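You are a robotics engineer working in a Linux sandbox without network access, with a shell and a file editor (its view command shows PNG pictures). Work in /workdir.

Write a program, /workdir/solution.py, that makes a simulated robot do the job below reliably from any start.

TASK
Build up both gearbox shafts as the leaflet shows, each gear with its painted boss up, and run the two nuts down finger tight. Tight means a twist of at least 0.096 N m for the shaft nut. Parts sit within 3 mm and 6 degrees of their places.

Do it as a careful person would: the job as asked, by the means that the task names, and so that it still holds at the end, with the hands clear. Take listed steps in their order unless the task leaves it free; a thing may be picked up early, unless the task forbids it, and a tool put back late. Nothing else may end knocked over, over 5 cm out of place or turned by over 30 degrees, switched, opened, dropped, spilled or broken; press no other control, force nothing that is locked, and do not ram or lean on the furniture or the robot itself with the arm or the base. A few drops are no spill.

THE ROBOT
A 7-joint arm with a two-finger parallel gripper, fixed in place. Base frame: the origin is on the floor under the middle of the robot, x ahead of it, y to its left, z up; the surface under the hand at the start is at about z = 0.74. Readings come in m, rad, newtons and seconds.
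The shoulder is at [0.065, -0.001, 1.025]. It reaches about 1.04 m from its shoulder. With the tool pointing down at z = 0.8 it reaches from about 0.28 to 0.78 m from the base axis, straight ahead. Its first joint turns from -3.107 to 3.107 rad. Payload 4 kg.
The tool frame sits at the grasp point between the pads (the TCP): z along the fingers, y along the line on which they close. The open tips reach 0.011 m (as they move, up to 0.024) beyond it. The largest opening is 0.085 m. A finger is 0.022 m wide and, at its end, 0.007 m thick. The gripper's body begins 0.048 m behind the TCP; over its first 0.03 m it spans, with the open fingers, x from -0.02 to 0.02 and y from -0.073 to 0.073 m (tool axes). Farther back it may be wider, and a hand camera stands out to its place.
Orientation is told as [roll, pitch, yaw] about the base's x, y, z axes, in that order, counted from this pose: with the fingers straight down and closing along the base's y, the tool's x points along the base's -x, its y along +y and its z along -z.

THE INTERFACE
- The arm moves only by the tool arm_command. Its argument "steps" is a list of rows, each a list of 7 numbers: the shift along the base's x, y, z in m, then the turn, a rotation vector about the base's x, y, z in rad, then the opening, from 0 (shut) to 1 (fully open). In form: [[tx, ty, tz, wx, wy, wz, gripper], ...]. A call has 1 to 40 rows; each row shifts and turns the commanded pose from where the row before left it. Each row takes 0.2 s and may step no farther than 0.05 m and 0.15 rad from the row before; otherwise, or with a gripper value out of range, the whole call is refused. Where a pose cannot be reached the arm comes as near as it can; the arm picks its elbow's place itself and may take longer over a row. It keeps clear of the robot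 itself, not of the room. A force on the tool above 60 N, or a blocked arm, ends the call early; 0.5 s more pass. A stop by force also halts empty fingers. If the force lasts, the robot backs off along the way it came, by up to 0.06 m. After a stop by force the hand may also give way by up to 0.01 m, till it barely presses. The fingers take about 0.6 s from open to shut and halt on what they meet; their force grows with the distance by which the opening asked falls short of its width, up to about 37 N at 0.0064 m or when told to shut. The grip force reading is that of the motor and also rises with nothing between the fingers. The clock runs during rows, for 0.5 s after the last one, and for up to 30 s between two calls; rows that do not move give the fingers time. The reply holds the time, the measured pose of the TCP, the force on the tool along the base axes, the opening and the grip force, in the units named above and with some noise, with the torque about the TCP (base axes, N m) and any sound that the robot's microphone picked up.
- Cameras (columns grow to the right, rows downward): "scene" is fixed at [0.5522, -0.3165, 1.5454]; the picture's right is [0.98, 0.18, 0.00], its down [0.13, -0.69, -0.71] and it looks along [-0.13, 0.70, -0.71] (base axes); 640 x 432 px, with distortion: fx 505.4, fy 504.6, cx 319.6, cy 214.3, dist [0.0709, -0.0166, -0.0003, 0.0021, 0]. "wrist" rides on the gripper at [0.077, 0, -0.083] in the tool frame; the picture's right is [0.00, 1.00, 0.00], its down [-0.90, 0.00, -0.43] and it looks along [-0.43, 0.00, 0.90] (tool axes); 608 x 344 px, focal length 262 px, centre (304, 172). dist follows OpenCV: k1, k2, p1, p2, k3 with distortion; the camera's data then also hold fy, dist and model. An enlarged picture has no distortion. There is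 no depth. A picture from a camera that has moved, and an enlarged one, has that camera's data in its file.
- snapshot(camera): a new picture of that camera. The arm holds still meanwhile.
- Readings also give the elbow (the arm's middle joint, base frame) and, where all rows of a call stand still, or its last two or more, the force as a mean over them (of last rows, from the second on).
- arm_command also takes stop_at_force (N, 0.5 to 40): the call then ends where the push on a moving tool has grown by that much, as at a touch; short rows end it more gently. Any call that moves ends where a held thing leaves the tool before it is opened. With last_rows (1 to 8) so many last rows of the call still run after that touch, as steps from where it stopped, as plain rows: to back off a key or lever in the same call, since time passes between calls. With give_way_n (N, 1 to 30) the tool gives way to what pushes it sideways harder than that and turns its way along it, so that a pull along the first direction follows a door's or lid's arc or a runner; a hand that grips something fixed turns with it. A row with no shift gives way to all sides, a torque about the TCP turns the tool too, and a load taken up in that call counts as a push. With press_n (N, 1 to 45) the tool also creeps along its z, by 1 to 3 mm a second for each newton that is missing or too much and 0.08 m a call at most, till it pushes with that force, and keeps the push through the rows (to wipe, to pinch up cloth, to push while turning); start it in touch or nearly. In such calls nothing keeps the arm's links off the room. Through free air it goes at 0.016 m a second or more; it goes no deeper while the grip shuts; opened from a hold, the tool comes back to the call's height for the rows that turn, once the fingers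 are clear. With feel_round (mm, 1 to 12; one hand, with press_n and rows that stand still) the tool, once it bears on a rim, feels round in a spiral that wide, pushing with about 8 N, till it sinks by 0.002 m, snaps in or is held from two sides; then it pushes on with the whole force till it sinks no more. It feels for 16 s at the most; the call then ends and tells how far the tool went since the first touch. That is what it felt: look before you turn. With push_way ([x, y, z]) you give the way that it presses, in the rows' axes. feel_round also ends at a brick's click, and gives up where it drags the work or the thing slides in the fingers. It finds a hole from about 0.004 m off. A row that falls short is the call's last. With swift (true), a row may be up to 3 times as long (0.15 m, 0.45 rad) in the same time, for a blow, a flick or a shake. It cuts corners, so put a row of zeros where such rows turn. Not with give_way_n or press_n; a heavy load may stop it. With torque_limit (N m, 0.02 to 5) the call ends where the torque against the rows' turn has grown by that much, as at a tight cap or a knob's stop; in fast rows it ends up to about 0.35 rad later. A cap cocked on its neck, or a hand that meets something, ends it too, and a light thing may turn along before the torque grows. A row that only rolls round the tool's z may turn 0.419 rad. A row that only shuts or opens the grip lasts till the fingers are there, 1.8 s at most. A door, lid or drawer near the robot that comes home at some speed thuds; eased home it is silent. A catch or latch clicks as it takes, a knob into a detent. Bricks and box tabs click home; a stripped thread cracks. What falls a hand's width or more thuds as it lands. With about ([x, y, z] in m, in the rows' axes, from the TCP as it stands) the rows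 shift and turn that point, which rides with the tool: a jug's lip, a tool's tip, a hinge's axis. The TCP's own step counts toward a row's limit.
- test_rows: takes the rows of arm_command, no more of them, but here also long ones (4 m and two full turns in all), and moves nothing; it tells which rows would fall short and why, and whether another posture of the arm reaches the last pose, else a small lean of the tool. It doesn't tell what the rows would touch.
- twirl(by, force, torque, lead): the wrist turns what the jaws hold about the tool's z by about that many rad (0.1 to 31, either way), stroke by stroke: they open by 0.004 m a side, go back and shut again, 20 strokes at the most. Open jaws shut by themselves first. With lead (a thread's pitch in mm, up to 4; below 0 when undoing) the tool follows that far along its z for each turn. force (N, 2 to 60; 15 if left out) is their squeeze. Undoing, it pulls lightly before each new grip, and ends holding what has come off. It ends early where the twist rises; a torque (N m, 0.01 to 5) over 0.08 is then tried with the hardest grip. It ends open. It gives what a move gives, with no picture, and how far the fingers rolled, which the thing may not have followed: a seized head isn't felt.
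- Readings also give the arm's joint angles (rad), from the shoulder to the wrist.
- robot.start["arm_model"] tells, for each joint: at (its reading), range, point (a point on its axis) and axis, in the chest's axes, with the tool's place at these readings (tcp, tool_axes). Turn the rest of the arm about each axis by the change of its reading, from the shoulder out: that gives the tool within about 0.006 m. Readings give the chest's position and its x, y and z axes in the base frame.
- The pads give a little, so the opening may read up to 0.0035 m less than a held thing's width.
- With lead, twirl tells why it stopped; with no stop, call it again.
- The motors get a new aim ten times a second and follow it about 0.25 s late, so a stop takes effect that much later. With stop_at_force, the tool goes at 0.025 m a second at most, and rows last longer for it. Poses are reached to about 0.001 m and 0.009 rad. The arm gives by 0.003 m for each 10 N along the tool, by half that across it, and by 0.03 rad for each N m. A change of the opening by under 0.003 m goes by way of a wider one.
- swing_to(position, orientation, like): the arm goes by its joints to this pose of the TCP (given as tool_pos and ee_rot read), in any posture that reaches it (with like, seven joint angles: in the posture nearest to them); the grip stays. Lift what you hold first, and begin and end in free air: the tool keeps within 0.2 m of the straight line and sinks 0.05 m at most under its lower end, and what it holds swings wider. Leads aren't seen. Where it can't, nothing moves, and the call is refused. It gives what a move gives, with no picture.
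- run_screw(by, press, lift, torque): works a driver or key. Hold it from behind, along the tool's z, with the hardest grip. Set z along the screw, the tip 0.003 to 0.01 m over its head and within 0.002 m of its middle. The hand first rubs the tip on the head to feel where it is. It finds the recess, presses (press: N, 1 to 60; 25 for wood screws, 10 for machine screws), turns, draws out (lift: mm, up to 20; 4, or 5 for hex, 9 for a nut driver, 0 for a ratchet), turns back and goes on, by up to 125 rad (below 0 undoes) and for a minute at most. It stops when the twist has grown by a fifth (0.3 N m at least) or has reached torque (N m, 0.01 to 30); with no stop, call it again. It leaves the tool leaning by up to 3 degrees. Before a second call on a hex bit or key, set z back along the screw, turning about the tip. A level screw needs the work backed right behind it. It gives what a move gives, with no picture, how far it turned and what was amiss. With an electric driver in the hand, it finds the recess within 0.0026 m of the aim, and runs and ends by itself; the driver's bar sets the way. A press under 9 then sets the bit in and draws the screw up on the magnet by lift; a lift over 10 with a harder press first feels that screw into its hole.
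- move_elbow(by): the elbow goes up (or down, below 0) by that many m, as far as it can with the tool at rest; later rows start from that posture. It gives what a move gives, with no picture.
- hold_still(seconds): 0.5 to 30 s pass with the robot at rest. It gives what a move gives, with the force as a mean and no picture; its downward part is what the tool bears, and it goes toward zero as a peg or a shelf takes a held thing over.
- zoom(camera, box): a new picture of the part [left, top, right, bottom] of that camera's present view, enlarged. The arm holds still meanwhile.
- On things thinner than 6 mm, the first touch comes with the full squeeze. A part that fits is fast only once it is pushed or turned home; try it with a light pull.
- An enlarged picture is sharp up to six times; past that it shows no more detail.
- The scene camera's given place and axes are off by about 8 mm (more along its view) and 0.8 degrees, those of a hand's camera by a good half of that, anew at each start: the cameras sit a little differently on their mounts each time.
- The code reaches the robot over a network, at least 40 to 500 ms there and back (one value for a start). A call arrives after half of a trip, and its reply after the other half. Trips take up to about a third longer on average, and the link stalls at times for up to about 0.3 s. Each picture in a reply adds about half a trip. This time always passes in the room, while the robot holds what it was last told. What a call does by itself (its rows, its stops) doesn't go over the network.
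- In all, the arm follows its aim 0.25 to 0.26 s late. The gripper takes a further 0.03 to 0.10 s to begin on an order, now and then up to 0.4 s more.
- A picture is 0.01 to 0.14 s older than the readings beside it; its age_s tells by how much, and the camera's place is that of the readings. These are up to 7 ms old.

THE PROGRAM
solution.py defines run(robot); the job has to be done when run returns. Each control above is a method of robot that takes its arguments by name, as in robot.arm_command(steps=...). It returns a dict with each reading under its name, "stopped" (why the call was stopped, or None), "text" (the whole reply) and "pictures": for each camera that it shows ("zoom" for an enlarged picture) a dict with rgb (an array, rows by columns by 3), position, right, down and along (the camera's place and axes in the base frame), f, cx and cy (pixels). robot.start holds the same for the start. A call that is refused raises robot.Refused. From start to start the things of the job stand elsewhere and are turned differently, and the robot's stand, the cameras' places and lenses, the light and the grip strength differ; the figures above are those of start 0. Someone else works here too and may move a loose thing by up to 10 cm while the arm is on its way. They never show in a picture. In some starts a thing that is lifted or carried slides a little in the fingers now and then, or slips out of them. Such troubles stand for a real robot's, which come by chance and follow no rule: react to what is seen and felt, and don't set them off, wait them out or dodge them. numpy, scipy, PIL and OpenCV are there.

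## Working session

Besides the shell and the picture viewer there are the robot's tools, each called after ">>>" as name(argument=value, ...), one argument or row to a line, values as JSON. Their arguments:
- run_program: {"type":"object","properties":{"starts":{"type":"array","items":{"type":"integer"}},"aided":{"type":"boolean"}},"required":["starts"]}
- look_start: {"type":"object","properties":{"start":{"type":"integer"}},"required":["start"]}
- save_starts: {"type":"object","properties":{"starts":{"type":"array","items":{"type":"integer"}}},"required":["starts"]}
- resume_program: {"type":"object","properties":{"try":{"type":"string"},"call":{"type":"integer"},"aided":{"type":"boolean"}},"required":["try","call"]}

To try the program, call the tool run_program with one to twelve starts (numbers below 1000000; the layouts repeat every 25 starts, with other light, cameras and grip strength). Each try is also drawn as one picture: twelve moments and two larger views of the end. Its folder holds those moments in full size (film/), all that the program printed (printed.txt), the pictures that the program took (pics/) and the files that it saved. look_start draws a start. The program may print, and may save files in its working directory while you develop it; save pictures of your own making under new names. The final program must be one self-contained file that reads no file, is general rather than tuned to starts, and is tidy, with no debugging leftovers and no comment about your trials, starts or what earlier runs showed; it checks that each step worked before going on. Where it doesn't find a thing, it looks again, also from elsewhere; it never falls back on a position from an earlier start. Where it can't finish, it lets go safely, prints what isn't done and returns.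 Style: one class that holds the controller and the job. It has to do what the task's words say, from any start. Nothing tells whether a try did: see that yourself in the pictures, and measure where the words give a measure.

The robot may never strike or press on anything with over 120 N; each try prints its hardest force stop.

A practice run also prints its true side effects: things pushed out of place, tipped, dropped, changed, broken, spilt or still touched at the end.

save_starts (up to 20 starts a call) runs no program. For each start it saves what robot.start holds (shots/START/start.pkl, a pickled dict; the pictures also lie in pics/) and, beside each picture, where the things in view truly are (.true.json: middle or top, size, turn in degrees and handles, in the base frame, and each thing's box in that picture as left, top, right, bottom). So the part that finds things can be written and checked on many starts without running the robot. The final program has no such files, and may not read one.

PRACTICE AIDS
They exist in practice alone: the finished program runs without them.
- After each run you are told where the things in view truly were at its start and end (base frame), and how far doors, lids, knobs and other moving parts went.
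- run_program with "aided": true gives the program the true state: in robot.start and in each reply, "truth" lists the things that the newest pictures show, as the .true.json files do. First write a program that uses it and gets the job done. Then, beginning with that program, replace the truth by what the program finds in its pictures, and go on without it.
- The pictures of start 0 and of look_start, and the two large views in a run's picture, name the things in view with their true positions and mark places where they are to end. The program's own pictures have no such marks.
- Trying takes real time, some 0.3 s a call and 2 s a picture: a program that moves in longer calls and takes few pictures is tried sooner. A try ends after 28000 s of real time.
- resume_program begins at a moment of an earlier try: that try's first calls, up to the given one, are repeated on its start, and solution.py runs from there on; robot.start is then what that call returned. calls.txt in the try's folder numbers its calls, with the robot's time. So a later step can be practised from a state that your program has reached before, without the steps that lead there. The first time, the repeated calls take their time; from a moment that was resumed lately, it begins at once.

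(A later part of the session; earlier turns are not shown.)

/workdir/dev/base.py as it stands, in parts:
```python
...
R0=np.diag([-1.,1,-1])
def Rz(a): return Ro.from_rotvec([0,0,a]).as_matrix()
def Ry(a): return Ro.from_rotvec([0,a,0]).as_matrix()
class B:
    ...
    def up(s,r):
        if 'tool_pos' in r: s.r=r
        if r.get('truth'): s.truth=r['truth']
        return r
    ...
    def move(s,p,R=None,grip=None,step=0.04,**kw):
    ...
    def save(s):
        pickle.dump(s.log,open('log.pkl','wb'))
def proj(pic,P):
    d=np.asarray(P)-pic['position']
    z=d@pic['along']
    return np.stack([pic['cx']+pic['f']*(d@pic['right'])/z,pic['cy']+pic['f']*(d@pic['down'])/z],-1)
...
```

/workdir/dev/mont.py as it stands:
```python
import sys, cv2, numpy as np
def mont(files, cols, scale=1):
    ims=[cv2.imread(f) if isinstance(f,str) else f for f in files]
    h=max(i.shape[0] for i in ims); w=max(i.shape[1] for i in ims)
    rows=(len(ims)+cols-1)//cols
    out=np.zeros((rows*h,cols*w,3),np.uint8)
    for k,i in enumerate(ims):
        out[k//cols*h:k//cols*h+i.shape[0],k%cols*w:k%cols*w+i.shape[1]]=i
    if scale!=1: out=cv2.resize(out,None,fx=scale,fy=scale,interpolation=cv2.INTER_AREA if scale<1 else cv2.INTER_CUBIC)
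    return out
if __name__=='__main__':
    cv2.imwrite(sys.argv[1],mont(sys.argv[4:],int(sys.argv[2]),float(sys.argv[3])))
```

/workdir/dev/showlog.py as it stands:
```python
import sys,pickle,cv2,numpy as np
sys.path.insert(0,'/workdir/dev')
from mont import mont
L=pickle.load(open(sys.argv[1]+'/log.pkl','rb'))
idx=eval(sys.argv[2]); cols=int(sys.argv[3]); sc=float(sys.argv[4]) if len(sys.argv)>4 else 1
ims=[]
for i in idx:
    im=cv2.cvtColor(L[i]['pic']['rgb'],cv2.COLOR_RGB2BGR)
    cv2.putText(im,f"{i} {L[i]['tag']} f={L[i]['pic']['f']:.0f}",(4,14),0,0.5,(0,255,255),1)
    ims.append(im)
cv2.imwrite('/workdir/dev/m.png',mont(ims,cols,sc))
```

View /workdir/dev/m.png

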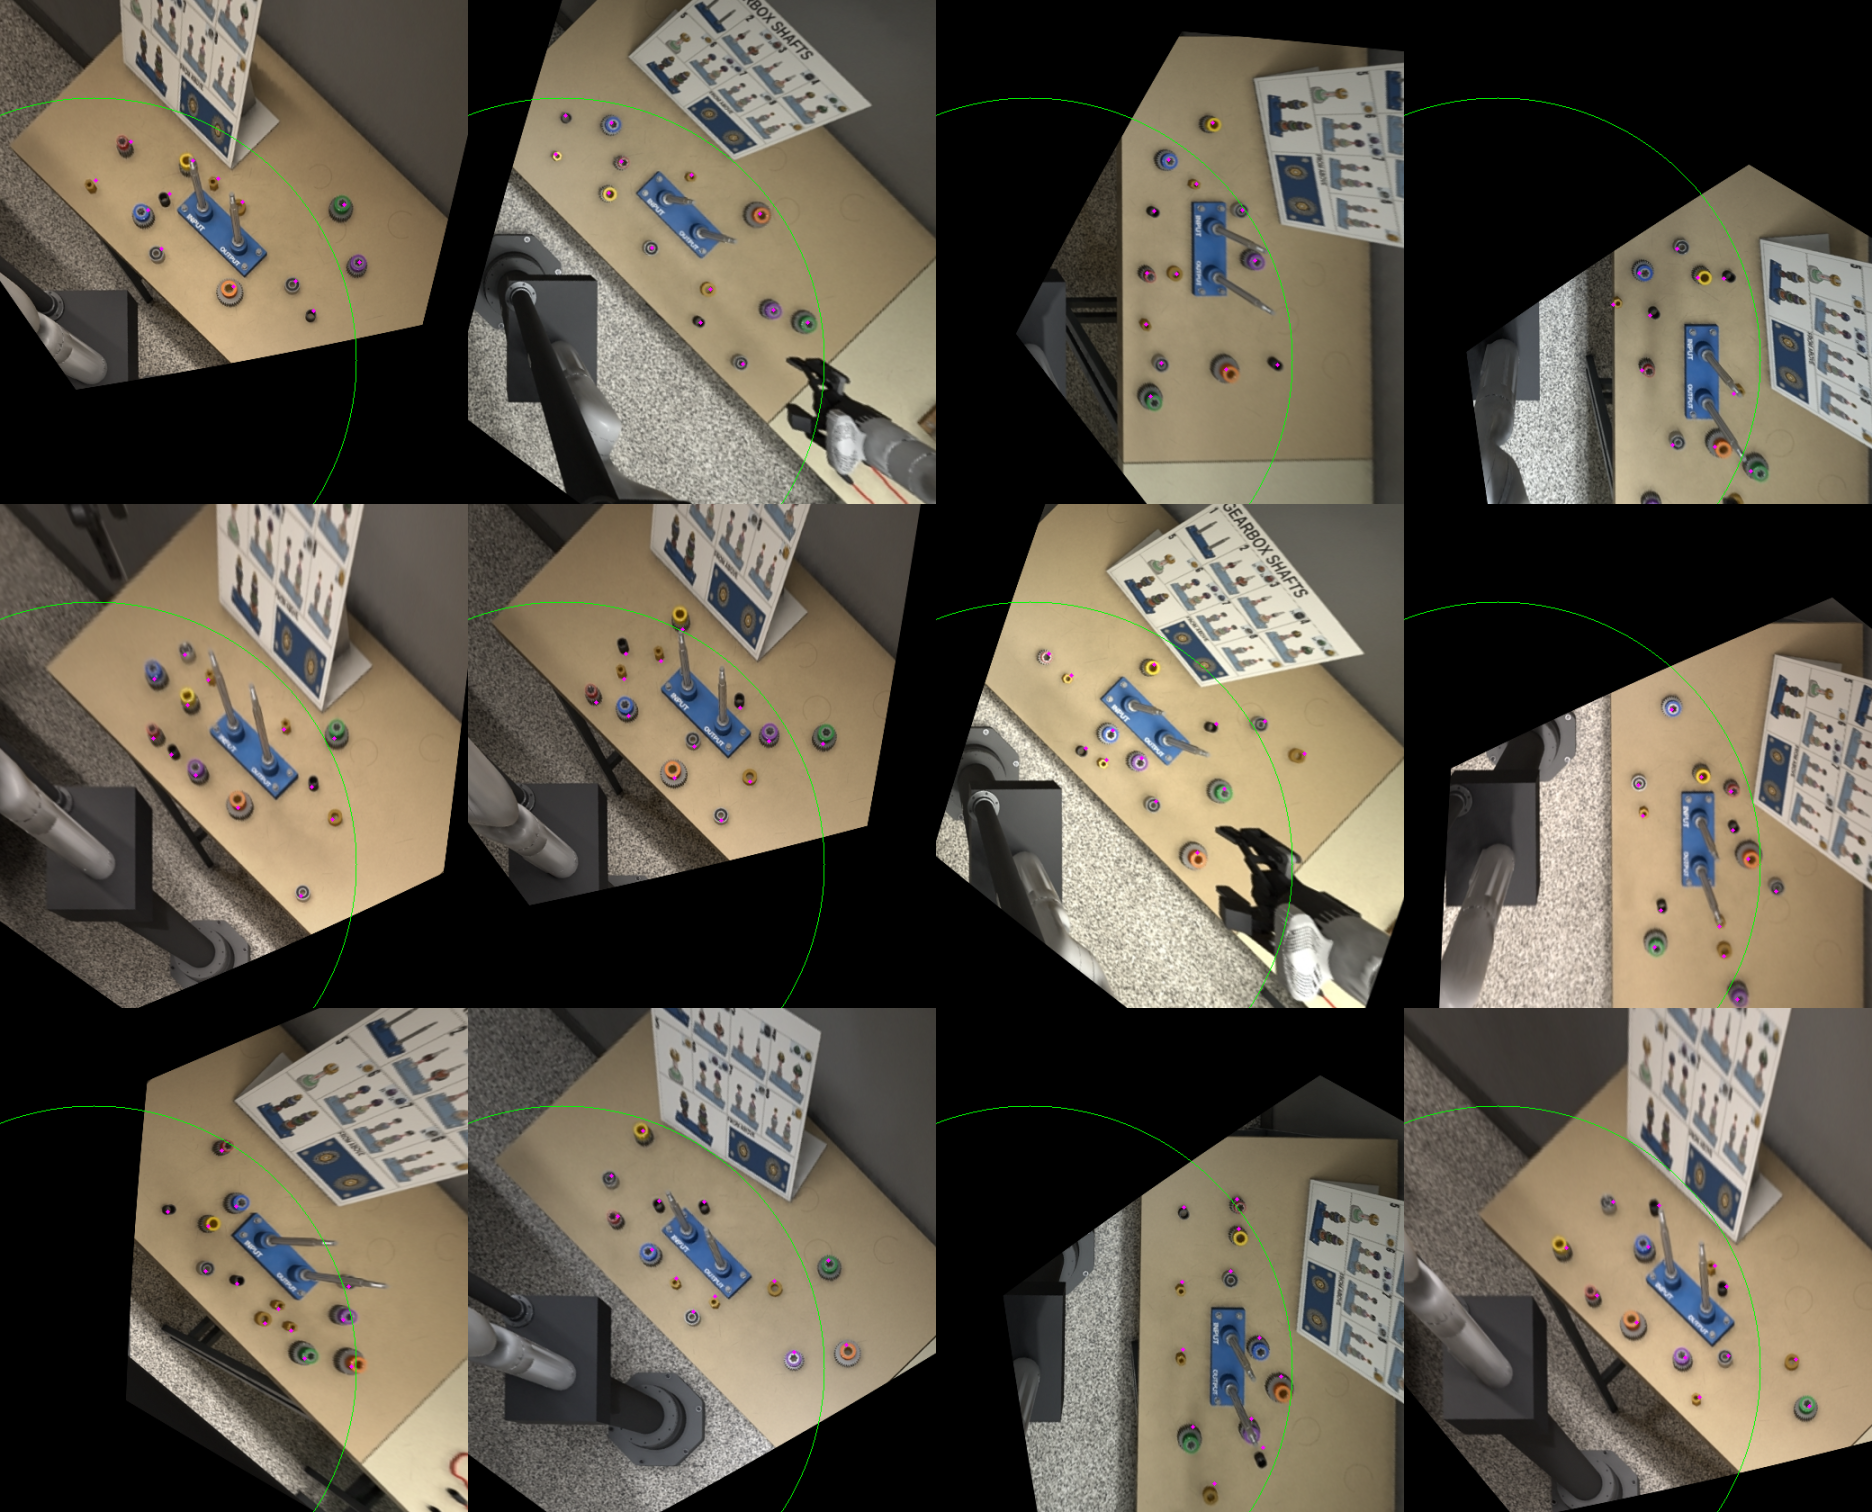

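```bash
cd /workdir; cat >> dev/base.py <<'E'
def zbox(pic,P,rad):
    uv=proj(pic,P); z=(np.array(P)-pic['position'])@pic['along']; H,W=pic['rgb'].shape[:2]
    h=min(max(pic['f']*rad/z,H/12+0.5),H/2); w=h*W/H
    l=int(np.clip(uv[0]-w,0,W-2*w)); t=int(np.clip(uv[1]-h,0,H-2*h))
    return [l,t,int(l+2*w),int(t+2*h)]
class Kin:
    def __init__(s,st):
        m=st['arm_model']; C=np.array(st['chest position'])
        s.q0=np.array(m['at']); s.pt=np.array(m['point'])+C; s.ax=np.array(m['axis']); s.ax/=np.linalg.norm(s.ax,axis=1)[:,None]
        s.tcp=np.array(m['tcp'])+C; s.R=np.array(m['tool_axes']).T; s.lim=np.array(m['range'])
    def fk(s,q):
        R=np.eye(3); t=np.zeros(3); P=[];A=[]
        for i in range(7):
            P.append(R@s.pt[i]+t); A.append(R@s.ax[i])
            Q=Ro.from_rotvec(s.ax[i]*(q[i]-s.q0[i])).as_matrix()
            t=t+R@(s.pt[i]-Q@s.pt[i]); R=R@Q
        return R@s.tcp+t,R@s.R,np.array(P),np.array(A)
    def ik(s,p,R):
        w=p-0.31*R[:,2]; az=np.arctan2(w[1],w[0]-0.06)
        sp=np.arctan2(R[1,0],R[0,0])-az; sp=(sp+np.pi)%(2*np.pi)-np.pi
        q=np.array([az,0.7,0,1.2,0,1.2,sp])
        for it in range(60):
            pp,RR,P,A=s.fk(q)
            e=np.r_[p-pp,0.3*Ro.from_matrix(R@RR.T).as_rotvec()]
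            if np.linalg.norm(e)<1e-4: break
            J=np.r_[np.cross(A,pp-P).T,0.3*A.T]; J[:,2]=0
            dq=J.T@np.linalg.solve(J@J.T+1e-4*np.eye(6),e); q=q+dq*min(1,0.4/abs(dq).max())
        return q,np.linalg.norm(e)
def pose(p,spin,tilt=0):
    az=np.arctan2(p[1],p[0]-0.06)
    return Rz(az)@Ry(-tilt)@Rz(spin+np.pi)@R0
def swing(b,K,p,R):
    q,e=K.ik(np.array(p),R)
    r=b.up(b.robot.swing_to(position=list(map(float,p)),orientation=list(map(float,Ro.from_matrix(R@R0.T).as_euler('xyz'))),like=list(map(float,q))))
    print('swing',np.round(p,3),q.round(2),round(e,4),'->',r['tool_pos'],r['joint angles'],r['clock'],r['stopped'])
E
cat > dev/e2.py <<'E'
def run(robot):
    b=B(robot); K=Kin(robot.start); sc=robot.start['pictures']['scene']
    C=np.array([0.556,0.31,0.75])
    swing(b,K,[0.45,0.25,1.05],pose([0.45,0.25],0))
    print(b.r['text'])
    for i in range(4):
        r=b.up(robot.hold_still(seconds=2)); print(r['tool_pos'],r['ee_rot'],r['joint angles'],r['mean force'] if 'mean force' in r else r['text'])
        p=b.pic('still',[200,100,400,213]); print(p['position'],p['along'],p['right'])
    for spin in (0,1.57):
        b.move([0.45,0.25,0.98],pose([1,0.],spin-0.5))
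        b.pic('grip',zbox(sc,b.p+[0,0,0.1],0.16),'scene')
    b.move([0.45,0.25,0.98],pose([1,0.],1.07),grip=0.33); b.pic('grip',zbox(sc,b.p+[0,0,0.05],0.09),'scene'); b.pic('fingers')
    b.move([0.45,0.25,1.0],pose([1,0.],1.07),grip=1)
    for spin,tilt,h,dx in [(2.6,0,0.98,0),(2.6,0.4,0.97,0),(1.6,0,0.96,0),(1.6,0.3,1.0,0),(0.6,0,0.97,0),(0,0.4,0.97,0),(-0.5,0,1.02,0),(-1.4,0,0.96,0),(-1.4,0.35,1.0,0),(-2.1,0,0.97,0),(-2.8,0,1.0,0),(-2.8,0.45,0.96,0)]:
        R=pose(C,spin,tilt); cam=R@[0.077,0,-0.083]; ax=R@[-0.33,0,0.94]
        p=C-ax*((C[2]-(h+cam[2]))/ax[2])-cam
        swing(b,K,p,R)
        pic=b.pic('cal'); 
        b.pic('calz',zbox(pic,C+[0,0,0.03],0.1))
        b.pic('calo',zbox(pic,[0.556,0.245,0.89],0.025))
    b.save()
E
cat dev/base.py dev/e2.py > solution.py
```

```text
(no output)
```

>>> run_program(
  starts=[2],
  aided=true,
)

```text
start 2: the program ran to its end; ended at 84 s after 65 calls; force stops 0; side effects: none; picture: runs/004_start2/film.png
truly, at the start (base frame, m): red marked gear middle [0.387, 0.241, 0.752], turned 132.0 degrees; black spacer sleeve middle [0.406, 0.413, 0.748], turned 169.0 degrees; yellow marked gear middle [0.568, 0.658, 0.751], turned -82.0 degrees; blue marked gear middle [0.445, 0.557, 0.751], turned 58.0 degrees; sealed bearing middle [0.652, 0.416, 0.746], turned -105.0 degrees; orange marked gear middle [0.607, -0.026, 0.752], turned -67.0 degrees; black spacer sleeve middle [0.748, -0.013, 0.748], turned 151.0 degrees; green marked gear middle [0.396, -0.101, 0.752], turned 58.0 degrees; bronze thrust ring middle [0.468, 0.239, 0.745], turned 30.0 degrees; purple marked gear middle [0.685, 0.277, 0.751], turned 82.0 degrees; sealed bearing middle [0.425, -0.009, 0.746], turned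 -145.0 degrees; shaft nut middle [0.383, 0.099, 0.747], turned 142.0 degrees; shaft nut middle [0.523, 0.49, 0.747], turned -72.0 degrees
truly, at the end (base frame, m): red marked gear middle [0.387, 0.241, 0.752], turned 132.0 degrees; black spacer sleeve middle [0.406, 0.413, 0.748], turned 169.0 degrees; yellow marked gear middle [0.568, 0.658, 0.751], turned -82.0 degrees; blue marked gear middle [0.445, 0.557, 0.751], turned 58.0 degrees; sealed bearing middle [0.652, 0.416, 0.746], turned -105.0 degrees; orange marked gear middle [0.607, -0.026, 0.752], turned -67.0 degrees; black spacer sleeve middle [0.748, -0.013, 0.748], turned 151.0 degrees; green marked gear middle [0.396, -0.101, 0.752], turned 58.0 degrees; bronze thrust ring middle [0.468, 0.239, 0.745], turned 30.0 degrees; purple marked gear middle [0.685, 0.277, 0.751], turned 82.0 degrees; sealed bearing middle [0.425, -0.009, 0.746], turned -145.0 degrees; shaft nut middle [0.383, 0.099, 0.747], turned 142.0 degrees; shaft nut middle [0.523, 0.49, 0.747], turned -72.0 degrees
0.8399  0.0027]
[0.4499, 0.2498, 1.0501] [0.002, 0.002, -2.568] [0.595, 0.372, 0.04, 1.381, -0.012, 1.386, 0.019] [0.21, 0.02, 0.02]
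[0.515  0.2908 1.1334] [-0.359  -0.2351 -0.9033] [ 0.5428 -0.8398  0.0027]
[0.4499, 0.2498, 1.0501] [0.002, 0.002, -2.568] [0.595, 0.372, 0.04, 1.381, -0.012, 1.386, 0.019] [0.1, 0.08, -0.07]
[0.515  0.2908 1.1334] [-0.3591 -0.2351 -0.9033] [ 0.5428 -0.8399  0.0027]
[0.4499, 0.2498, 1.0501] [0.002, 0.002, -2.568] [0.595, 0.372, 0.04, 1.381, -0.012, 1.386, 0.019] [-0.11, 0.1, -0.1]
[0.515  0.2908 1.1334] [-0.3591 -0.2351 -0.9033] [ 0.5428 -0.8399  0.0027]
swing [0.523 0.309 0.98 ] [0.59 0.64 0.   1.17 0.   1.34 2.57] 0.0 -> [0.5233, 0.3091, 0.9801] [0.578, 0.642, -0.012, 1.162, 0.005, 1.339, 2.569] 36.3 None
swing [0.433 0.258 0.97 ] [0.62 0.19 0.   2.01 0.04 0.55 2.51] 0.0001 -> [0.4335, 0.2585, 0.97] [0.581, 0.19, -0.04, 2.002, 0.056, 0.553, 2.498] 40.4 None
swing [0.542 0.332 0.96 ] [0.6  0.72 0.   1.07 0.   1.34 1.56] 0.0 -> [0.5414, 0.3313, 0.9598] [0.602, 0.721, 0.0, 1.08, 0.003, 1.339, 1.557] 45.1 None
swing [0.466 0.306 1.   ] [0.66 0.32 0.   1.68 0.04 0.85 1.47] 0.0 -> [0.466, 0.3059, 1.0002] [0.646, 0.316, -0.019, 1.677, 0.047, 0.85, 1.47] 48.5 None
swing [0.568 0.337 0.97 ] [0.58 0.79 0.   0.92 0.   1.44 0.57] 0.0 -> [0.5677, 0.3369, 0.9698] [0.59, 0.787, 0.017, 0.918, -0.014, 1.438, 0.585] 53.1 None
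swing [0.506 0.279 0.97 ] [ 0.56  0.34  0.    1.79 -0.    0.61  0.  ] 0.0 -> [0.5061, 0.279, 0.9705] [0.565, 0.337, 0.014, 1.791, -0.01, 0.614, 0.012] 57.4 None
swing [0.603 0.313 1.02 ] [ 0.52  0.84  0.    0.66  0.    1.65 -0.46] 0.0 -> [0.6028, 0.3131, 1.0198] [0.522, 0.838, 0.005, 0.658, -0.005, 1.644, -0.459] 62.2 None
swing [0.573 0.291 0.96 ] [ 0.51  0.74  0.    1.05  0.    1.36 -1.35] 0.0 -> [0.5731, 0.2907, 0.9601] [0.525, 0.735, 0.026, 1.052, -0.019, 1.353, -1.342] 66.7 None
swing [0.509 0.229 1.   ] [ 0.44  0.28  0.    1.75 -0.06  0.77 -1.25] 0.0 -> [0.5089, 0.2286, 0.9998] [0.447, 0.278, 0.0, 1.752, -0.051, 0.761, -1.26] 70.3 None
swing [0.557 0.281 0.97 ] [ 0.51  0.68  0.    1.12  0.    1.34 -2.05] 0.0 -> [0.5566, 0.281, 0.9697] [0.534, 0.677, 0.045, 1.127, -0.03, 1.335, -2.037] 74.5 None
swing [0.531 0.279 1.   ] [ 0.53  0.6   0.    1.16  0.    1.37 -2.77] 0.0 -> [0.5312, 0.2788, 0.9998] [0.55, 0.602, 0.035, 1.166, -0.023, 1.372, -2.761] 78.5 None
swing [0.441 0.222 0.96 ] [ 0.51  0.16  0.    2.11 -0.05  0.42 -2.71] 0.0 -> [0.4414, 0.2224, 0.9598] [0.52, 0.155, 0.01, 2.115, -0.054, 0.417, -2.707] 83.1 None
```

```bash
cd /workdir; cat runs/004_start2/printed.txt | head -50;  python3 dev/showlog.py runs/004_start2 "[4,5,6,7]" 2
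```

```text
swing [0.45 0.25 1.05] [0.57 0.38 0.   1.38 0.   1.39 0.  ] 0.0 -> [0.4499, 0.2499, 1.0502] [0.595, 0.372, 0.04, 1.381, -0.012, 1.388, 0.019] 7.9 None
clock: 7.9
tool_pos: [0.4499, 0.2499, 1.0502]
ee_rot: [0.002, 0.002, -2.568]
wrist_force: [0.1, -0.1, 0.3]
wrist_torque: [0.01, -0.02, 0.0]
finger_gap: 0.0852
finger_force: 0.1
joint angles: [0.595, 0.372, 0.04, 1.381, -0.012, 1.388, 0.019]
elbow: [0.1913, 0.0791, 1.4178]
chest position: [0.0001, -0.0001, 1.0249]
chest axes: [[1.0, 0.0, 0.0], [0.0, 1.0, 0.0], [0.0, 0.0, 1.0]]
[0.4499, 0.2498, 1.0501] [0.002, 0.002, -2.568] [0.595, 0.372, 0.04, 1.381, -0.012, 1.386, 0.019] [-0.17, 0.04, -0.15]
[0.515  0.2908 1.1334] [-0.3591 -0.235  -0.9033] [ 0.5428 -0.8399  0.0027]
[0.4499, 0.2498, 1.0501] [0.002, 0.002, -2.568] [0.595, 0.372, 0.04, 1.381, -0.012, 1.386, 0.019] [0.21, 0.02, 0.02]
[0.515  0.2908 1.1334] [-0.359  -0.2351 -0.9033] [ 0.5428 -0.8398  0.0027]
[0.4499, 0.2498, 1.0501] [0.002, 0.002, -2.568] [0.595, 0.372, 0.04, 1.381, -0.012, 1.386, 0.019] [0.1, 0.08, -0.07]
[0.515  0.2908 1.1334] [-0.3591 -0.2351 -0.9033] [ 0.5428 -0.8399  0.0027]
[0.4499, 0.2498, 1.0501] [0.002, 0.002, -2.568] [0.595, 0.372, 0.04, 1.381, -0.012, 1.386, 0.019] [-0.11, 0.1, -0.1]
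[0.515  0.2908 1.1334] [-0.3591 -0.2351 -0.9033] [ 0.5428 -0.8399  0.0027]
swing [0.523 0.309 0.98 ] [0.59 0.64 0.   1.17 0.   1.34 2.57] 0.0 -> [0.5233, 0.3091, 0.9801] [0.578, 0.642, -0.012, 1.162, 0.005, 1.339, 2.569] 36.3 None
swing [0.433 0.258 0.97 ] [0.62 0.19 0.   2.01 0.04 0.55 2.51] 0.0001 -> [0.4335, 0.2585, 0.97] [0.581, 0.19, -0.04, 2.002, 0.056, 0.553, 2.498] 40.4 None
swing [0.542 0.332 0.96 ] [0.6  0.72 0.   1.07 0.   1.34 1.56] 0.0 -> [0.5414, 0.3313, 0.9598] [0.602, 0.721, 0.0, 1.08, 0.003, 1.339, 1.557] 45.1 None
swing [0.466 0.306 1.   ] [0.66 0.32 0.   1.68 0.04 0.85 1.47] 0.0 -> [0.466, 0.3059, 1.0002] [0.646, 0.316, -0.019, 1.677, 0.047, 0.85, 1.47] 48.5 None
swing [0.568 0.337 0.97 ] [0.58 0.79 0.   0.92 0.   1.44 0.57] 0.0 -> [0.5677, 0.3369, 0.9698] [0.59, 0.787, 0.017, 0.918, -0.014, 1.438, 0.585] 53.1 None
swing [0.506 0.279 0.97 ] [ 0.56  0.34  0.    1.79 -0.    0.61  0.  ] 0.0 -> [0.5061, 0.279, 0.9705] [0.565, 0.337, 0.014, 1.791, -0.01, 0.614, 0.012] 57.4 None
swing [0.603 0.313 1.02 ] [ 0.52  0.84  0.    0.66  0.    1.65 -0.46] 0.0 -> [0.6028, 0.3131, 1.0198] [0.522, 0.838, 0.005, 0.658, -0.005, 1.644, -0.459] 62.2 None
swing [0.573 0.291 0.96 ] [ 0.51  0.74  0.    1.05  0.    1.36 -1.35] 0.0 -> [0.5731, 0.2907, 0.9601] [0.525, 0.735, 0.026, 1.052, -0.019, 1.353, -1.342] 66.7 None
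swing [0.509 0.229 1.   ] [ 0.44  0.28  0.    1.75 -0.06  0.77 -1.25] 0.0 -> [0.5089, 0.2286, 0.9998] [0.447, 0.278, 0.0, 1.752, -0.051, 0.761, -1.26] 70.3 None
swing [0.557 0.281 0.97 ] [ 0.51  0.68  0.    1.12  0.    1.34 -2.05] 0.0 -> [0.5566, 0.281, 0.9697] [0.534, 0.677, 0.045, 1.127, -0.03, 1.335, -2.037] 74.5 None
swing [0.531 0.279 1.   ] [ 0.53  0.6   0.    1.16  0.    1.37 -2.77] 0.0 -> [0.5312, 0.2788, 0.9998] [0.55, 0.602, 0.035, 1.166, -0.023, 1.372, -2.761] 78.5 None
swing [0.441 0.222 0.96 ] [ 0.51  0.16  0.    2.11 -0.05  0.42 -2.71] 0.0 -> [0.4414, 0.2224, 0.9598] [0.52, 0.155, 0.01, 2.115, -0.054, 0.417, -2.707] 83.1 None
```

View /workdir/dev/m.png

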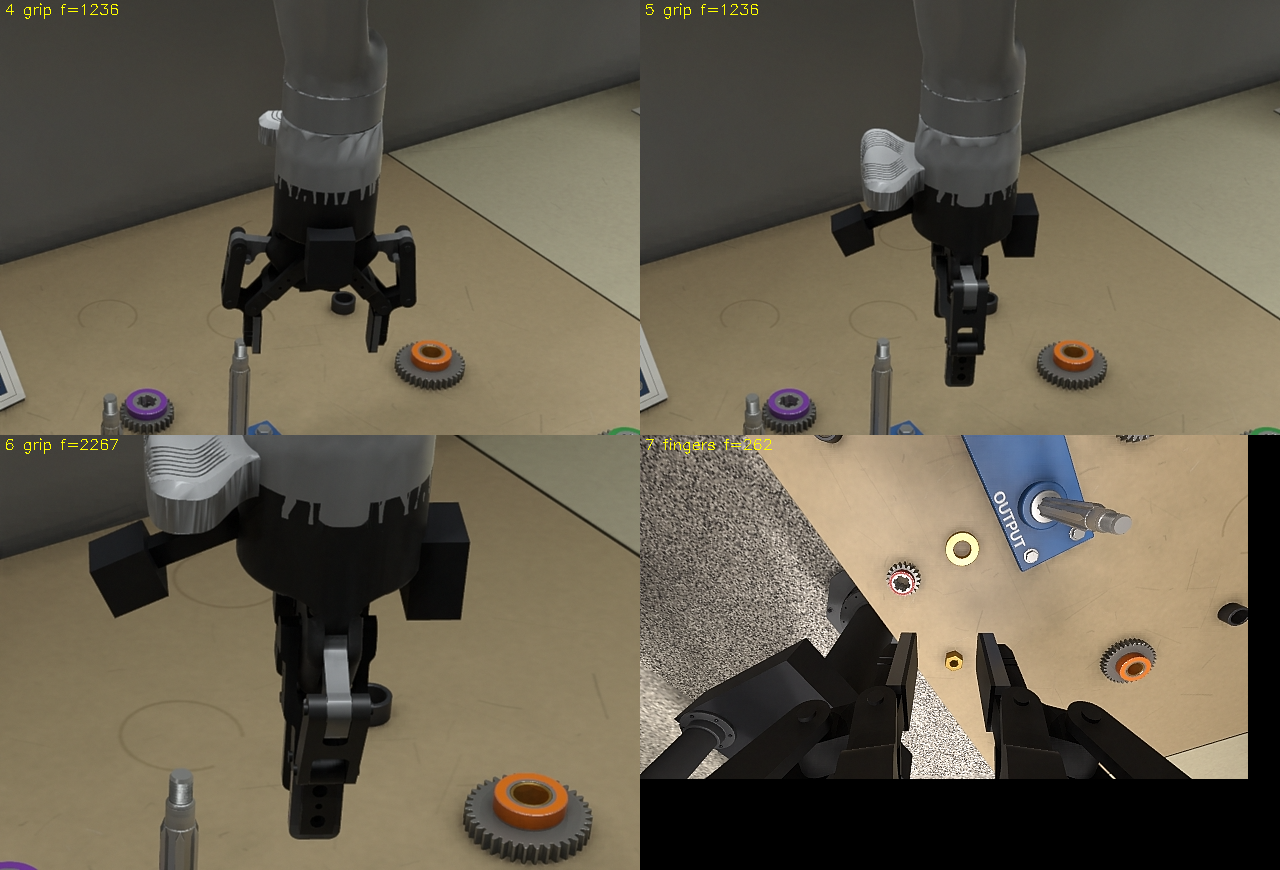

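```bash
cd /workdir; python3 - <<'E'
import sys,pickle; sys.path.insert(0,'dev')
from base import *
L=pickle.load(open('runs/004_start2/log.pkl','rb'))
def onplane(l,uv,axis,val=0):
    pic=l['pic']; ray=pic['along']+(uv[0]-pic['cx'])/pic['f']*pic['right']+(uv[1]-pic['cy'])/pic['f']*pic['down']
    o=l['R'].T@(pic['position']-l['p']); d=l['R'].T@ray
    return (o+d*(val-o[axis])/d[axis]).round(3)
l=L[6]
print(l['R'].T@l['pic']['along'])
for n,uv,y in [('tip l',(290,835-435),.02),('tip r',(340,835-435),.02),('cam low',(115,617-435),.015),('cam out',(90,570-435),.015),('cam in',(168,595-435),.015),('box low out',(462,618-435),.018),('box low in',(412,618-435),.018),('box top out',(469,540-435),.018),('body l',(237,545-435),0),('body r',(422,555-435),0),('vis out',(146,490-435),0.03),('vis low',(180,533-435),.045)]:
    print(n,onplane(l,uv,1,y),onplane(l,uv,1,-y))
l=L[4]
print(l['R'].T@l['pic']['along'])
for n,uv,x in [('knuckle l',(222,300),-.015),('knuckle r',(417,300),-.015),('kn top',(228,235),-.015),('tip',(245,350),-.011),('tip',(380,350),-.011),('box',(307,283),-0.062),('box',(355,283),-.062),('wrist',(272,180),0),('wrist',(382,180),0),('vis',(258,125),.06)]:
    print(n,onplane(l,uv,0,x))
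E
python3 dev/showlog.py runs/004_start2 "[9,10,12,13,18,19,24,25,33,34,42,43]" 4 0.8
```

```text
[0.00437045 0.78610482 0.61804184]
tip l [0.004 0.02  0.061] [ 0.01  -0.02   0.029]
tip r [-0.018  0.02   0.061] [-0.012 -0.02   0.029]
cam low [ 0.086  0.015 -0.058] [ 0.087 -0.015 -0.078]
cam out [ 0.096  0.015 -0.081] [ 0.097 -0.015 -0.099]
cam in [ 0.064  0.015 -0.069] [ 0.066 -0.015 -0.088]
box low out [-0.06   0.018 -0.056] [-0.052 -0.018 -0.079]
box low in [-0.039  0.018 -0.056] [-0.032 -0.018 -0.079]
box top out [-0.058  0.018 -0.094] [-0.051 -0.018 -0.115]
body l [ 0.038  0.    -0.102] [ 0.038  0.    -0.102]
body r [-0.036  0.    -0.097] [-0.036  0.    -0.097]
vis out [ 0.074  0.03  -0.11 ] [ 0.076 -0.03  -0.144]
vis low [ 0.058  0.045 -0.081] [ 0.064 -0.045 -0.134]
[0.79041588 0.00119242 0.61253321]
knuckle l [-0.015 -0.074 -0.037]
knuckle r [-0.015  0.073 -0.037]
kn top [-0.015 -0.072 -0.094]
tip [-0.011 -0.054  0.013]
tip [-0.011  0.051  0.013]
box [-0.062 -0.018 -0.083]
box [-0.062  0.016 -0.083]
wrist [ 0.    -0.041 -0.131]
wrist [ 0.     0.038 -0.131]
vis [ 0.06  -0.048 -0.144]
```

View /workdir/dev/m.png

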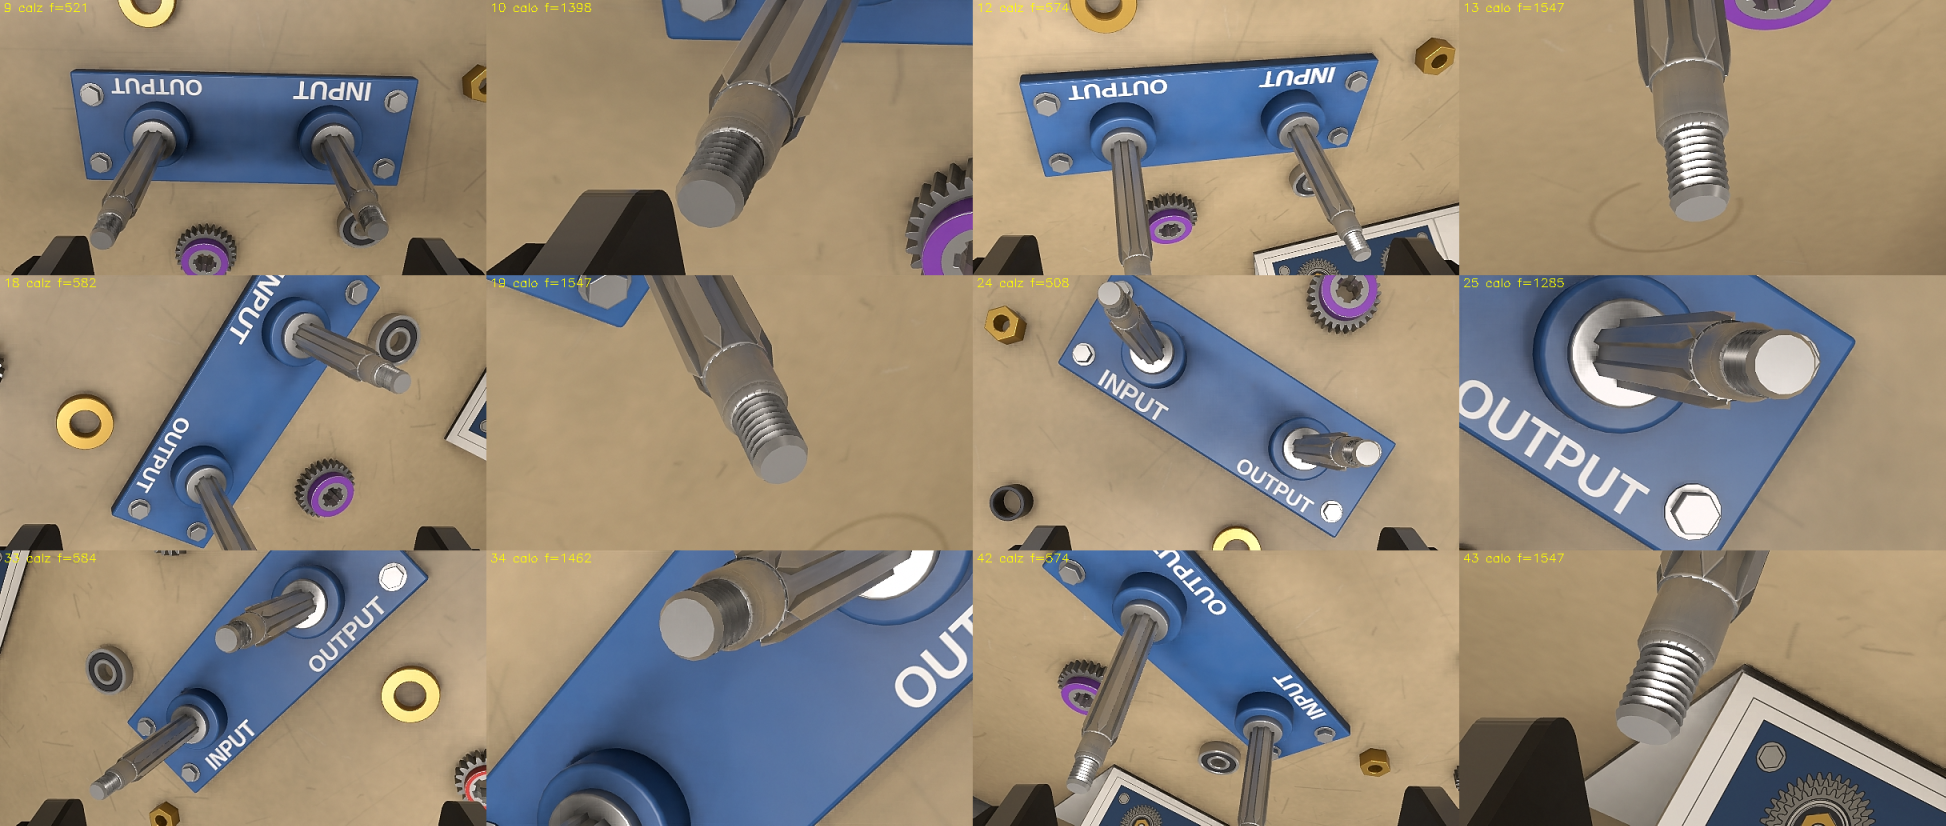

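```bash
cd /workdir; cat > dev/ba0.py <<'E'
import sys,pickle,cv2; sys.path.insert(0,'dev')
from base import *
from scipy.optimize import least_squares
from scipy.sparse import lil_matrix
L=pickle.load(open('runs/004_start2/log.pkl','rb'))
# feature based bundle fit on ortho images to judge the given camera poses
V=[l for l in L if l['tag']=='calz']
res=0.0003
X,Y=np.meshgrid(np.arange(0.42,0.72,res),np.arange(0.14,0.48,res))
G=np.stack([X,Y,np.full_like(X,0.75)],-1)
O=[]
for l in V:
    uv=proj(l['pic'],G).astype('f4')
    O.append(cv2.remap(l['pic']['rgb'],uv[...,0]-0.5,uv[...,1]-0.5,cv2.INTER_CUBIC))
from mont import mont
cv2.imwrite('dev/m.png',mont([o[...,::-1] for o in O[:8]],4,0.5))
def tri(obs):
    A=np.zeros((3,3));b=np.zeros(3)
    for i,uv in obs:
        pic=L[i]['pic']; d=pic['along']+(uv[0]-pic['cx'])/pic['f']*pic['right']+(uv[1]-pic['cy'])/pic['f']*pic['down']; d/=np.linalg.norm(d)
        M=np.eye(3)-np.outer(d,d); A+=M; b+=M@pic['position']
    return np.linalg.solve(A,b).round(4)
def px(x,y): return ((x%486.4)/0.8,(y%275.2)/0.8)
print('tipO',tri([(10,px(710,200)),(13,px(1700,205)),(19,px(783,460)),(25,px(1785,364)),(34,px(687,627)),(43,px(1650,725))]))
print('tipI',tri([(9,px(377,222)),(12,px(1360,254)),(18,px(399,383)),(24,px(1110,293)),(33,px(98,790))]))
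print('corner O front',tri([(9,px(72,71)),(12,px(1022,78)),(18,px(116,513)),(24,px(1334,536)),(33,px(428,580))]))
print('corner I front',tri([(9,px(417,79)),(12,px(1377,60)),(24,px(1060,360)),(33,px(194,793)),(42,px(1349,733))]))
print('corner O back',tri([(9,px(87,179)),(12,px(1046,176)),(24,px(1395,444))]))
print('bolt O front',tri([(9,px(90,96)),(12,px(1046,105)),(18,px(141,511)),(24,px(1332,511)),(33,px(392,577))]))
print('bolt O back',tri([(9,px(99,164)),(12,px(1060,165)),(18,px(197,532))]))
print('collar O',tri([(9,px(153,139)),(12,px(1125,147)),(18,px(205,483)),(24,px(1303,448)),(33,px(305,604))]))
E
python3 dev/ba0.py
```

```text
tipO [0.5686 0.2414 0.8954]
tipI [0.5697 0.3792 0.88  ]
corner O front [0.5223 0.1763 0.737 ]
corner I front [0.5241 0.4454 0.7388]
corner O back [0.6135 0.1756 0.7408]
bolt O front [0.5396 0.1901 0.7444]
bolt O back [0.5927 0.1926 0.7513]
collar O [0.5681 0.2412 0.7624]
```

```bash
cd /workdir; cat > dev/ba1.py <<'E'
import sys,pickle,cv2; sys.path.insert(0,'dev')
from base import *
from scipy.optimize import least_squares
L=pickle.load(open('runs/004_start2/log.pkl','rb'))
def px(x,y): return ((x%486.4)/0.8,(y%275.2)/0.8)
F=dict(tipO=[(10,px(710,200)),(13,px(1700,205)),(19,px(783,460)),(25,px(1785,364)),(34,px(687,627)),(43,px(1650,725))],
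tipI=[(9,px(377,222)),(12,px(1360,254)),(18,px(399,383)),(24,px(1110,293)),(33,px(98,790))],
cOf=[(9,px(72,71)),(12,px(1022,78)),(18,px(116,513)),(24,px(1334,536)),(33,px(428,580))],
cIf=[(9,px(417,79)),(12,px(1377,60)),(24,px(1060,360)),(33,px(194,793)),(42,px(1349,733))],
cOb=[(9,px(87,179)),(12,px(1046,176)),(24,px(1395,444))],
bOf=[(9,px(90,96)),(12,px(1046,105)),(18,px(141,511)),(24,px(1332,511)),(33,px(392,577))],
bOb=[(9,px(99,164)),(12,px(1060,165)),(18,px(197,532))],
colO=[(9,px(153,139)),(12,px(1125,147)),(18,px(205,483)),(24,px(1303,448)),(33,px(305,604))])
def fix(pic,m):
    A=np.array([pic['right'],pic['down'],pic['along']]).T
    B=A@Ro.from_rotvec(m[3:]).as_matrix()
    return dict(pic,position=pic['position']+A@m[:3],right=B[:,0],down=B[:,1],along=B[:,2])
def res(x):
    r=[]
    for k,(n,obs) in enumerate(F.items()):
        for i,uv in obs:
            r+=list((proj(fix(L[i]['pic'],x[:6]),x[6+3*k:9+3*k])-uv)/L[i]['pic']['f']*500)
    return np.r_[r,x[:3]/0.005,x[3:6]/0.008]
x=least_squares(res,np.r_[np.zeros(6),np.tile([0.56,0.3,0.76],len(F))],loss='soft_l1',x_scale=1e-3)
print(x.x[:6].round(4),np.std(x.fun))
for k,n in enumerate(F): print(n,x.x[6+3*k:9+3*k].round(4))
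E
python3 dev/ba1.py
```

```text
[-0.0024  0.0041  0.0037  0.0007  0.0039 -0.0103] 1.3447058013736195
tipO [0.5655 0.2425 0.9011]
tipI [0.5653 0.3741 0.8871]
cOf [0.5217 0.1794 0.7502]
cIf [0.5219 0.4375 0.7491]
cOb [0.6096 0.1796 0.7526]
bOf [0.5383 0.1929 0.7564]
bOb [0.5941 0.1929 0.7569]
colO [0.5653 0.2421 0.7734]
```

```bash
cd /workdir; cat > dev/vis0.py <<'E'
import sys,pickle,cv2; sys.path.insert(0,'/workdir/dev')
from base import *
from scipy.optimize import least_squares
def fix(pic,m):
    A=np.array([pic['right'],pic['down'],pic['along']]).T
    B=A@Ro.from_rotvec(m[3:]).as_matrix()
    return dict(pic,position=pic['position']+A@m[:3],right=B[:,0],down=B[:,1],along=B[:,2])
def circle(c,r,n=48):
    a=np.arange(n)*2*np.pi/n
    return np.c_[c[0]+r*np.cos(a),c[1]+r*np.sin(a),np.full(n,c[2])],np.c_[-np.sin(a),np.cos(a),0*a]
def line(a,b,n):
    a=np.array(a);b=np.array(b);t=(np.arange(n)+.5)/n
    return a+t[:,None]*(b-a),np.tile((b-a)/np.linalg.norm(b-a),(n,1))
def edges(pic,P,T,half):
    if 'im' not in pic: pic['im']=cv2.GaussianBlur(pic['rgb'].astype('f4'),(0,0),0.8)
    uv=proj(pic,P); t=proj(pic,P+1e-4*T)-uv; t/=np.linalg.norm(t,axis=1)[:,None]; n=np.c_[t[:,1],-t[:,0]]
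    s=np.arange(-half-1,half+1.01,0.5)
    prof=0
    for k in (-1.5,0,1.5):
        g=(uv[:,None]+k*t[:,None]+s[None,:,None]*n[:,None]-0.5).astype('f4')
        prof=prof+cv2.remap(pic['im'],g[...,0],g[...,1],cv2.INTER_LINEAR)/3
    G=np.linalg.norm(prof[:,2:]-prof[:,:-2],axis=2); s=s[1:-1]
    pk=(G[:,1:-1]>=G[:,2:])&(G[:,1:-1]>G[:,:-2])
    sc=G[:,1:-1]*pk*np.exp(-0.5*(s[1:-1]/half*1.2)**2)
    j=sc.argmax(1)+1; i=np.arange(len(P))
    a,b,c=G[i,j-1],G[i,j],G[i,j+1]
    off=s[j]+0.25*(a-c)/np.minimum(a-2*b+c,-1e-6)
    H,W=pic['rgb'].shape[:2]
    ok=(sc.max(1)>5)&(uv[:,0]>half+2)&(uv[:,0]<W-half-2)&(uv[:,1]>half+2)&(uv[:,1]<H-half-2)
    return uv+off[:,None]*n,n,ok
E
cat > dev/ba2.py <<'E'
from vis0 import *
L=pickle.load(open(sys.argv[1]+'/log.pkl','rb'))
V=[l for l in L if l['tag'] in('calz','calo')]
names='x y yaw z a b d hc rc ub vb hw rw htI htO rt'.split()
s0=np.array([0.5654,0.3083,-np.pi/2,0.75,0.128,0.044,0.065,0.773,0.014,0.115,0.028,0.752,0.008,0.888,0.901,0.005])
def model(s):
    x,y,yaw,z,a,b,d,hc,rc,ub,vb,hw,rw,htI,htO,rt=s
    C=[line([-a,b,z],[a,b,z],40),line([-a,-b,z],[a,-b,z],40),line([a,-b,z],[a,b,z],16),line([-a,-b,z],[-a,b,z],16)]
    C+=[circle([k*d,0,hc],rc,32) for k in(-1,1)]+[circle([-d,0,htI],rt,32),circle([d,0,htO],rt,32)]
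    C+=[circle([i*ub,j*vb,hw],rw,20) for i in(-1,1) for j in(-1,1)]
    R=Rz(yaw); return np.concatenate([c[0] for c in C])@R.T+[x,y,0],np.concatenate([c[1] for c in C])@R.T
def visible(pic,P,s):
    ok=np.ones(len(P),bool)
    for k,ht in((-1,s[13]),(1,s[14])):
        c=Rz(s[2])@[k*s[6],0,0]+[s[0],s[1],0]
        for z,r in [(0.755,.022),(0.768,.022)]+[(z,0.0115) for z in np.arange(0.775,ht,0.005)]:
            t=(z-P[:,2])/(pic['position'][2]-P[:,2]); Q=P+t[:,None]*(pic['position']-P)
            ok&=~((t>0)&(np.linalg.norm(Q[:,:2]-c[:2],axis=1)<r))
    return ok
m=np.array([-0.0024,0.0041,0.0037,0.0007,0.0039,-0.0103]); s=s0.copy()
NV=len(V)//2; dv=np.zeros((NV,6))
mode=sys.argv[2]
if mode=='tool':
    for l in V:
        R=l['R']; A=np.array([[0,1,0],[-0.9025,0,-0.4306],[-0.4306,0,0.9025]]).T; B=R@A
        l['pic'].update(position=l['p']+R@[0.076,-0.0007,-0.083],right=B[:,0],down=B[:,1],along=B[:,2])
def cam(k,m,dv): return fix(V[k]['pic'],m+dv[k//2])
for it,(hm,free) in enumerate([(1.5,0),(1.2,0),(1.0,0),(0.7,0),(0.7,1),(0.5,1)]):
    P,T=model(s); obs=[]
    for k,l in enumerate(V):
        pic=cam(k,m,dv); ok=visible(pic,P,s); z=(P-pic['position'])@pic['along']
        if l['tag']=='calo': ok&=P[:,2]>0.8
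        idx=np.flatnonzero(ok)
        half=max(2,hm*1e-3*pic['f']/np.median(z[ok]))
        q,n,g=edges(pic,P[idx],T[idx],half); obs.append((idx[g],q[g],n[g]))
    def res(x,pr=True):
        P,_=model(x[6:22]); dv=x[22:].reshape(-1,6) if free else np.zeros((NV,6))
        r=[]
        for k,(idx,q,n) in enumerate(obs):
            pic=cam(k,x[:6],dv); z=(P[idx]-pic['position'])@pic['along']
            r.append(((proj(pic,P[idx])-q)*n).sum(1)*z/pic['f']/(0.0002 if V[k]['tag']=='calz' else 0.00007))
        if not pr: return r
        return np.concatenate(r+[x[:3]/0.005,x[3:6]/0.008,(dv/[.0005,.0005,.0005,.002,.002,.002]).ravel()])
    x0=np.r_[m,s,dv.ravel()] if free else np.r_[m,s]
    x=least_squares(res,x0,loss='soft_l1',x_scale=1e-3,max_nfev=20).x; m,s=x[:6],x[6:22]
    if free: dv=x[22:].reshape(-1,6)
    r=res(x,False)
    print(it,m.round(4),'mad wide %.3f tip %.3f mm'%(np.median(abs(np.concatenate(r[::2])))*0.2,np.median(abs(np.concatenate(r[1::2])))*0.07))
    if it in(3,5): print({n:round(float(v),4) for n,v in zip(names,s)})
print((dv*1000).round(2))
ims=[]
P,T=model(s)
for k in (0,1,2,3,10,11):
    im=V[k]['pic']['rgb'][...,::-1].copy(); pic=cam(k,m,dv)
    im=cv2.resize(im,None,fx=1.5,fy=1.5,interpolation=cv2.INTER_CUBIC)
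    for u in proj(pic,P[obs[k][0]]): cv2.circle(im,(int(u[0]*1.5*16-8),int(u[1]*1.5*16-8)),12,(0,0,255),-1,shift=4)
    ims.append(im)
from mont import mont
cv2.imwrite('/workdir/dev/m.png',mont(ims,2))
E
cd dev; python3 ba2.py ../runs/004_start2 tool; python3 ba2.py ../runs/004_start2 cam
```

```text
0 [-0.0016  0.0022  0.0117 -0.0004  0.002  -0.0095] mad wide 0.467 tip 0.368 mm
1 [-0.0014  0.0017  0.0149  0.0004  0.002  -0.0098] mad wide 0.364 tip 0.274 mm
2 [-0.0013  0.0022  0.0123  0.0021  0.002  -0.0096] mad wide 0.242 tip 0.216 mm
3 [-0.001   0.0027  0.0074  0.0022  0.001  -0.007 ] mad wide 0.193 tip 0.148 mm
{'x': 0.5649, 'y': 0.309, 'yaw': -1.569, 'z': 0.7519, 'a': 0.1279, 'b': 0.0441, 'd': 0.0652, 'hc': 0.7755, 'rc': 0.0151, 'ub': 0.1136, 'vb': 0.0277, 'hw': 0.7535, 'rw': 0.0086, 'htI': 0.8858, 'htO': 0.8977, 'rt': 0.0058}
4 [ 7.000e-04 -3.390e-02  3.078e-01  2.300e-03 -1.000e-04 -4.900e-03] mad wide 0.011 tip 0.006 mm
0 [-0.0019  0.0031  0.0089  0.0004  0.0021 -0.0082] mad wide 0.357 tip 0.416 mm
1 [-0.0017  0.0033  0.0063  0.0011  0.0009 -0.0062] mad wide 0.192 tip 0.150 mm
2 [-0.0015  0.0035  0.0041  0.0011  0.0004 -0.0049] mad wide 0.163 tip 0.096 mm
3 [-0.0015  0.0035  0.0039  0.001   0.0003 -0.0047] mad wide 0.165 tip 0.097 mm
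{'x': 0.5657, 'y': 0.308, 'yaw': -1.5713, 'z': 0.7514, 'a': 0.1296, 'b': 0.0446, 'd': 0.066, 'hc': 0.7754, 'rc': 0.0154, 'ub': 0.1151, 'vb': 0.028, 'hw': 0.7531, 'rw': 0.0088, 'htI': 0.8888, 'htO': 0.901, 'rt': 0.0049}
4 [ 1.000e-04 -3.150e-02  2.934e-01  1.800e-03 -3.300e-03  1.000e-04] mad wide 0.023 tip 0.009 mm
numpy/_core/fromnumeric.py:3860: RuntimeWarning: Mean of empty slice.
  return _methods._mean(a, axis=axis, dtype=dtype,
numpy/_core/_methods.py:144: RuntimeWarning: invalid value encountered in scalar divide
  ret = ret.dtype.type(ret / rcount)
Traceback (most recent call last):
  File "/workdir/dev/ba2.py", line 35, in <module>
    q,n,g=edges(pic,P[idx],T[idx],half); obs.append((idx[g],q[g],n[g]))
          ~~~~~^^^^^^^^^^^^^^^^^^^^^^^^
  File "/workdir/dev/vis0.py", line 21, in edges
    prof=prof+cv2.remap(pic['im'],g[...,0],g[...,1],cv2.INTER_LINEAR)/3
              ~~~~~~~~~^^^^^^^^^^^^^^^^^^^^^^^^^^^^^^^^^^^^^^^^^^^^^^
cv2.error: OpenCV(4.12.0) /io/opencv/modules/imgproc/src/imgwarp.cpp:1703: error: (-215:Assertion failed) !_map1.empty() in function 'remap'

numpy/_core/fromnumeric.py:3860: RuntimeWarning: Mean of empty slice.
  return _methods._mean(a, axis=axis, dtype=dtype,
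numpy/_core/_methods.py:144: RuntimeWarning: invalid value encountered in scalar divide
  ret = ret.dtype.type(ret / rcount)
Traceback (most recent call last):
  File "/workdir/dev/ba2.py", line 35, in <module>
    q,n,g=edges(pic,P[idx],T[idx],half); obs.append((idx[g],q[g],n[g]))
          ~~~~~^^^^^^^^^^^^^^^^^^^^^^^^
  File "/workdir/dev/vis0.py", line 21, in edges
    prof=prof+cv2.remap(pic['im'],g[...,0],g[...,1],cv2.INTER_LINEAR)/3
              ~~~~~~~~~^^^^^^^^^^^^^^^^^^^^^^^^^^^^^^^^^^^^^^^^^^^^^^
cv2.error: OpenCV(4.12.0) /io/opencv/modules/imgproc/src/imgwarp.cpp:1703: error: (-215:Assertion failed) !_map1.empty() in function 'remap'
```

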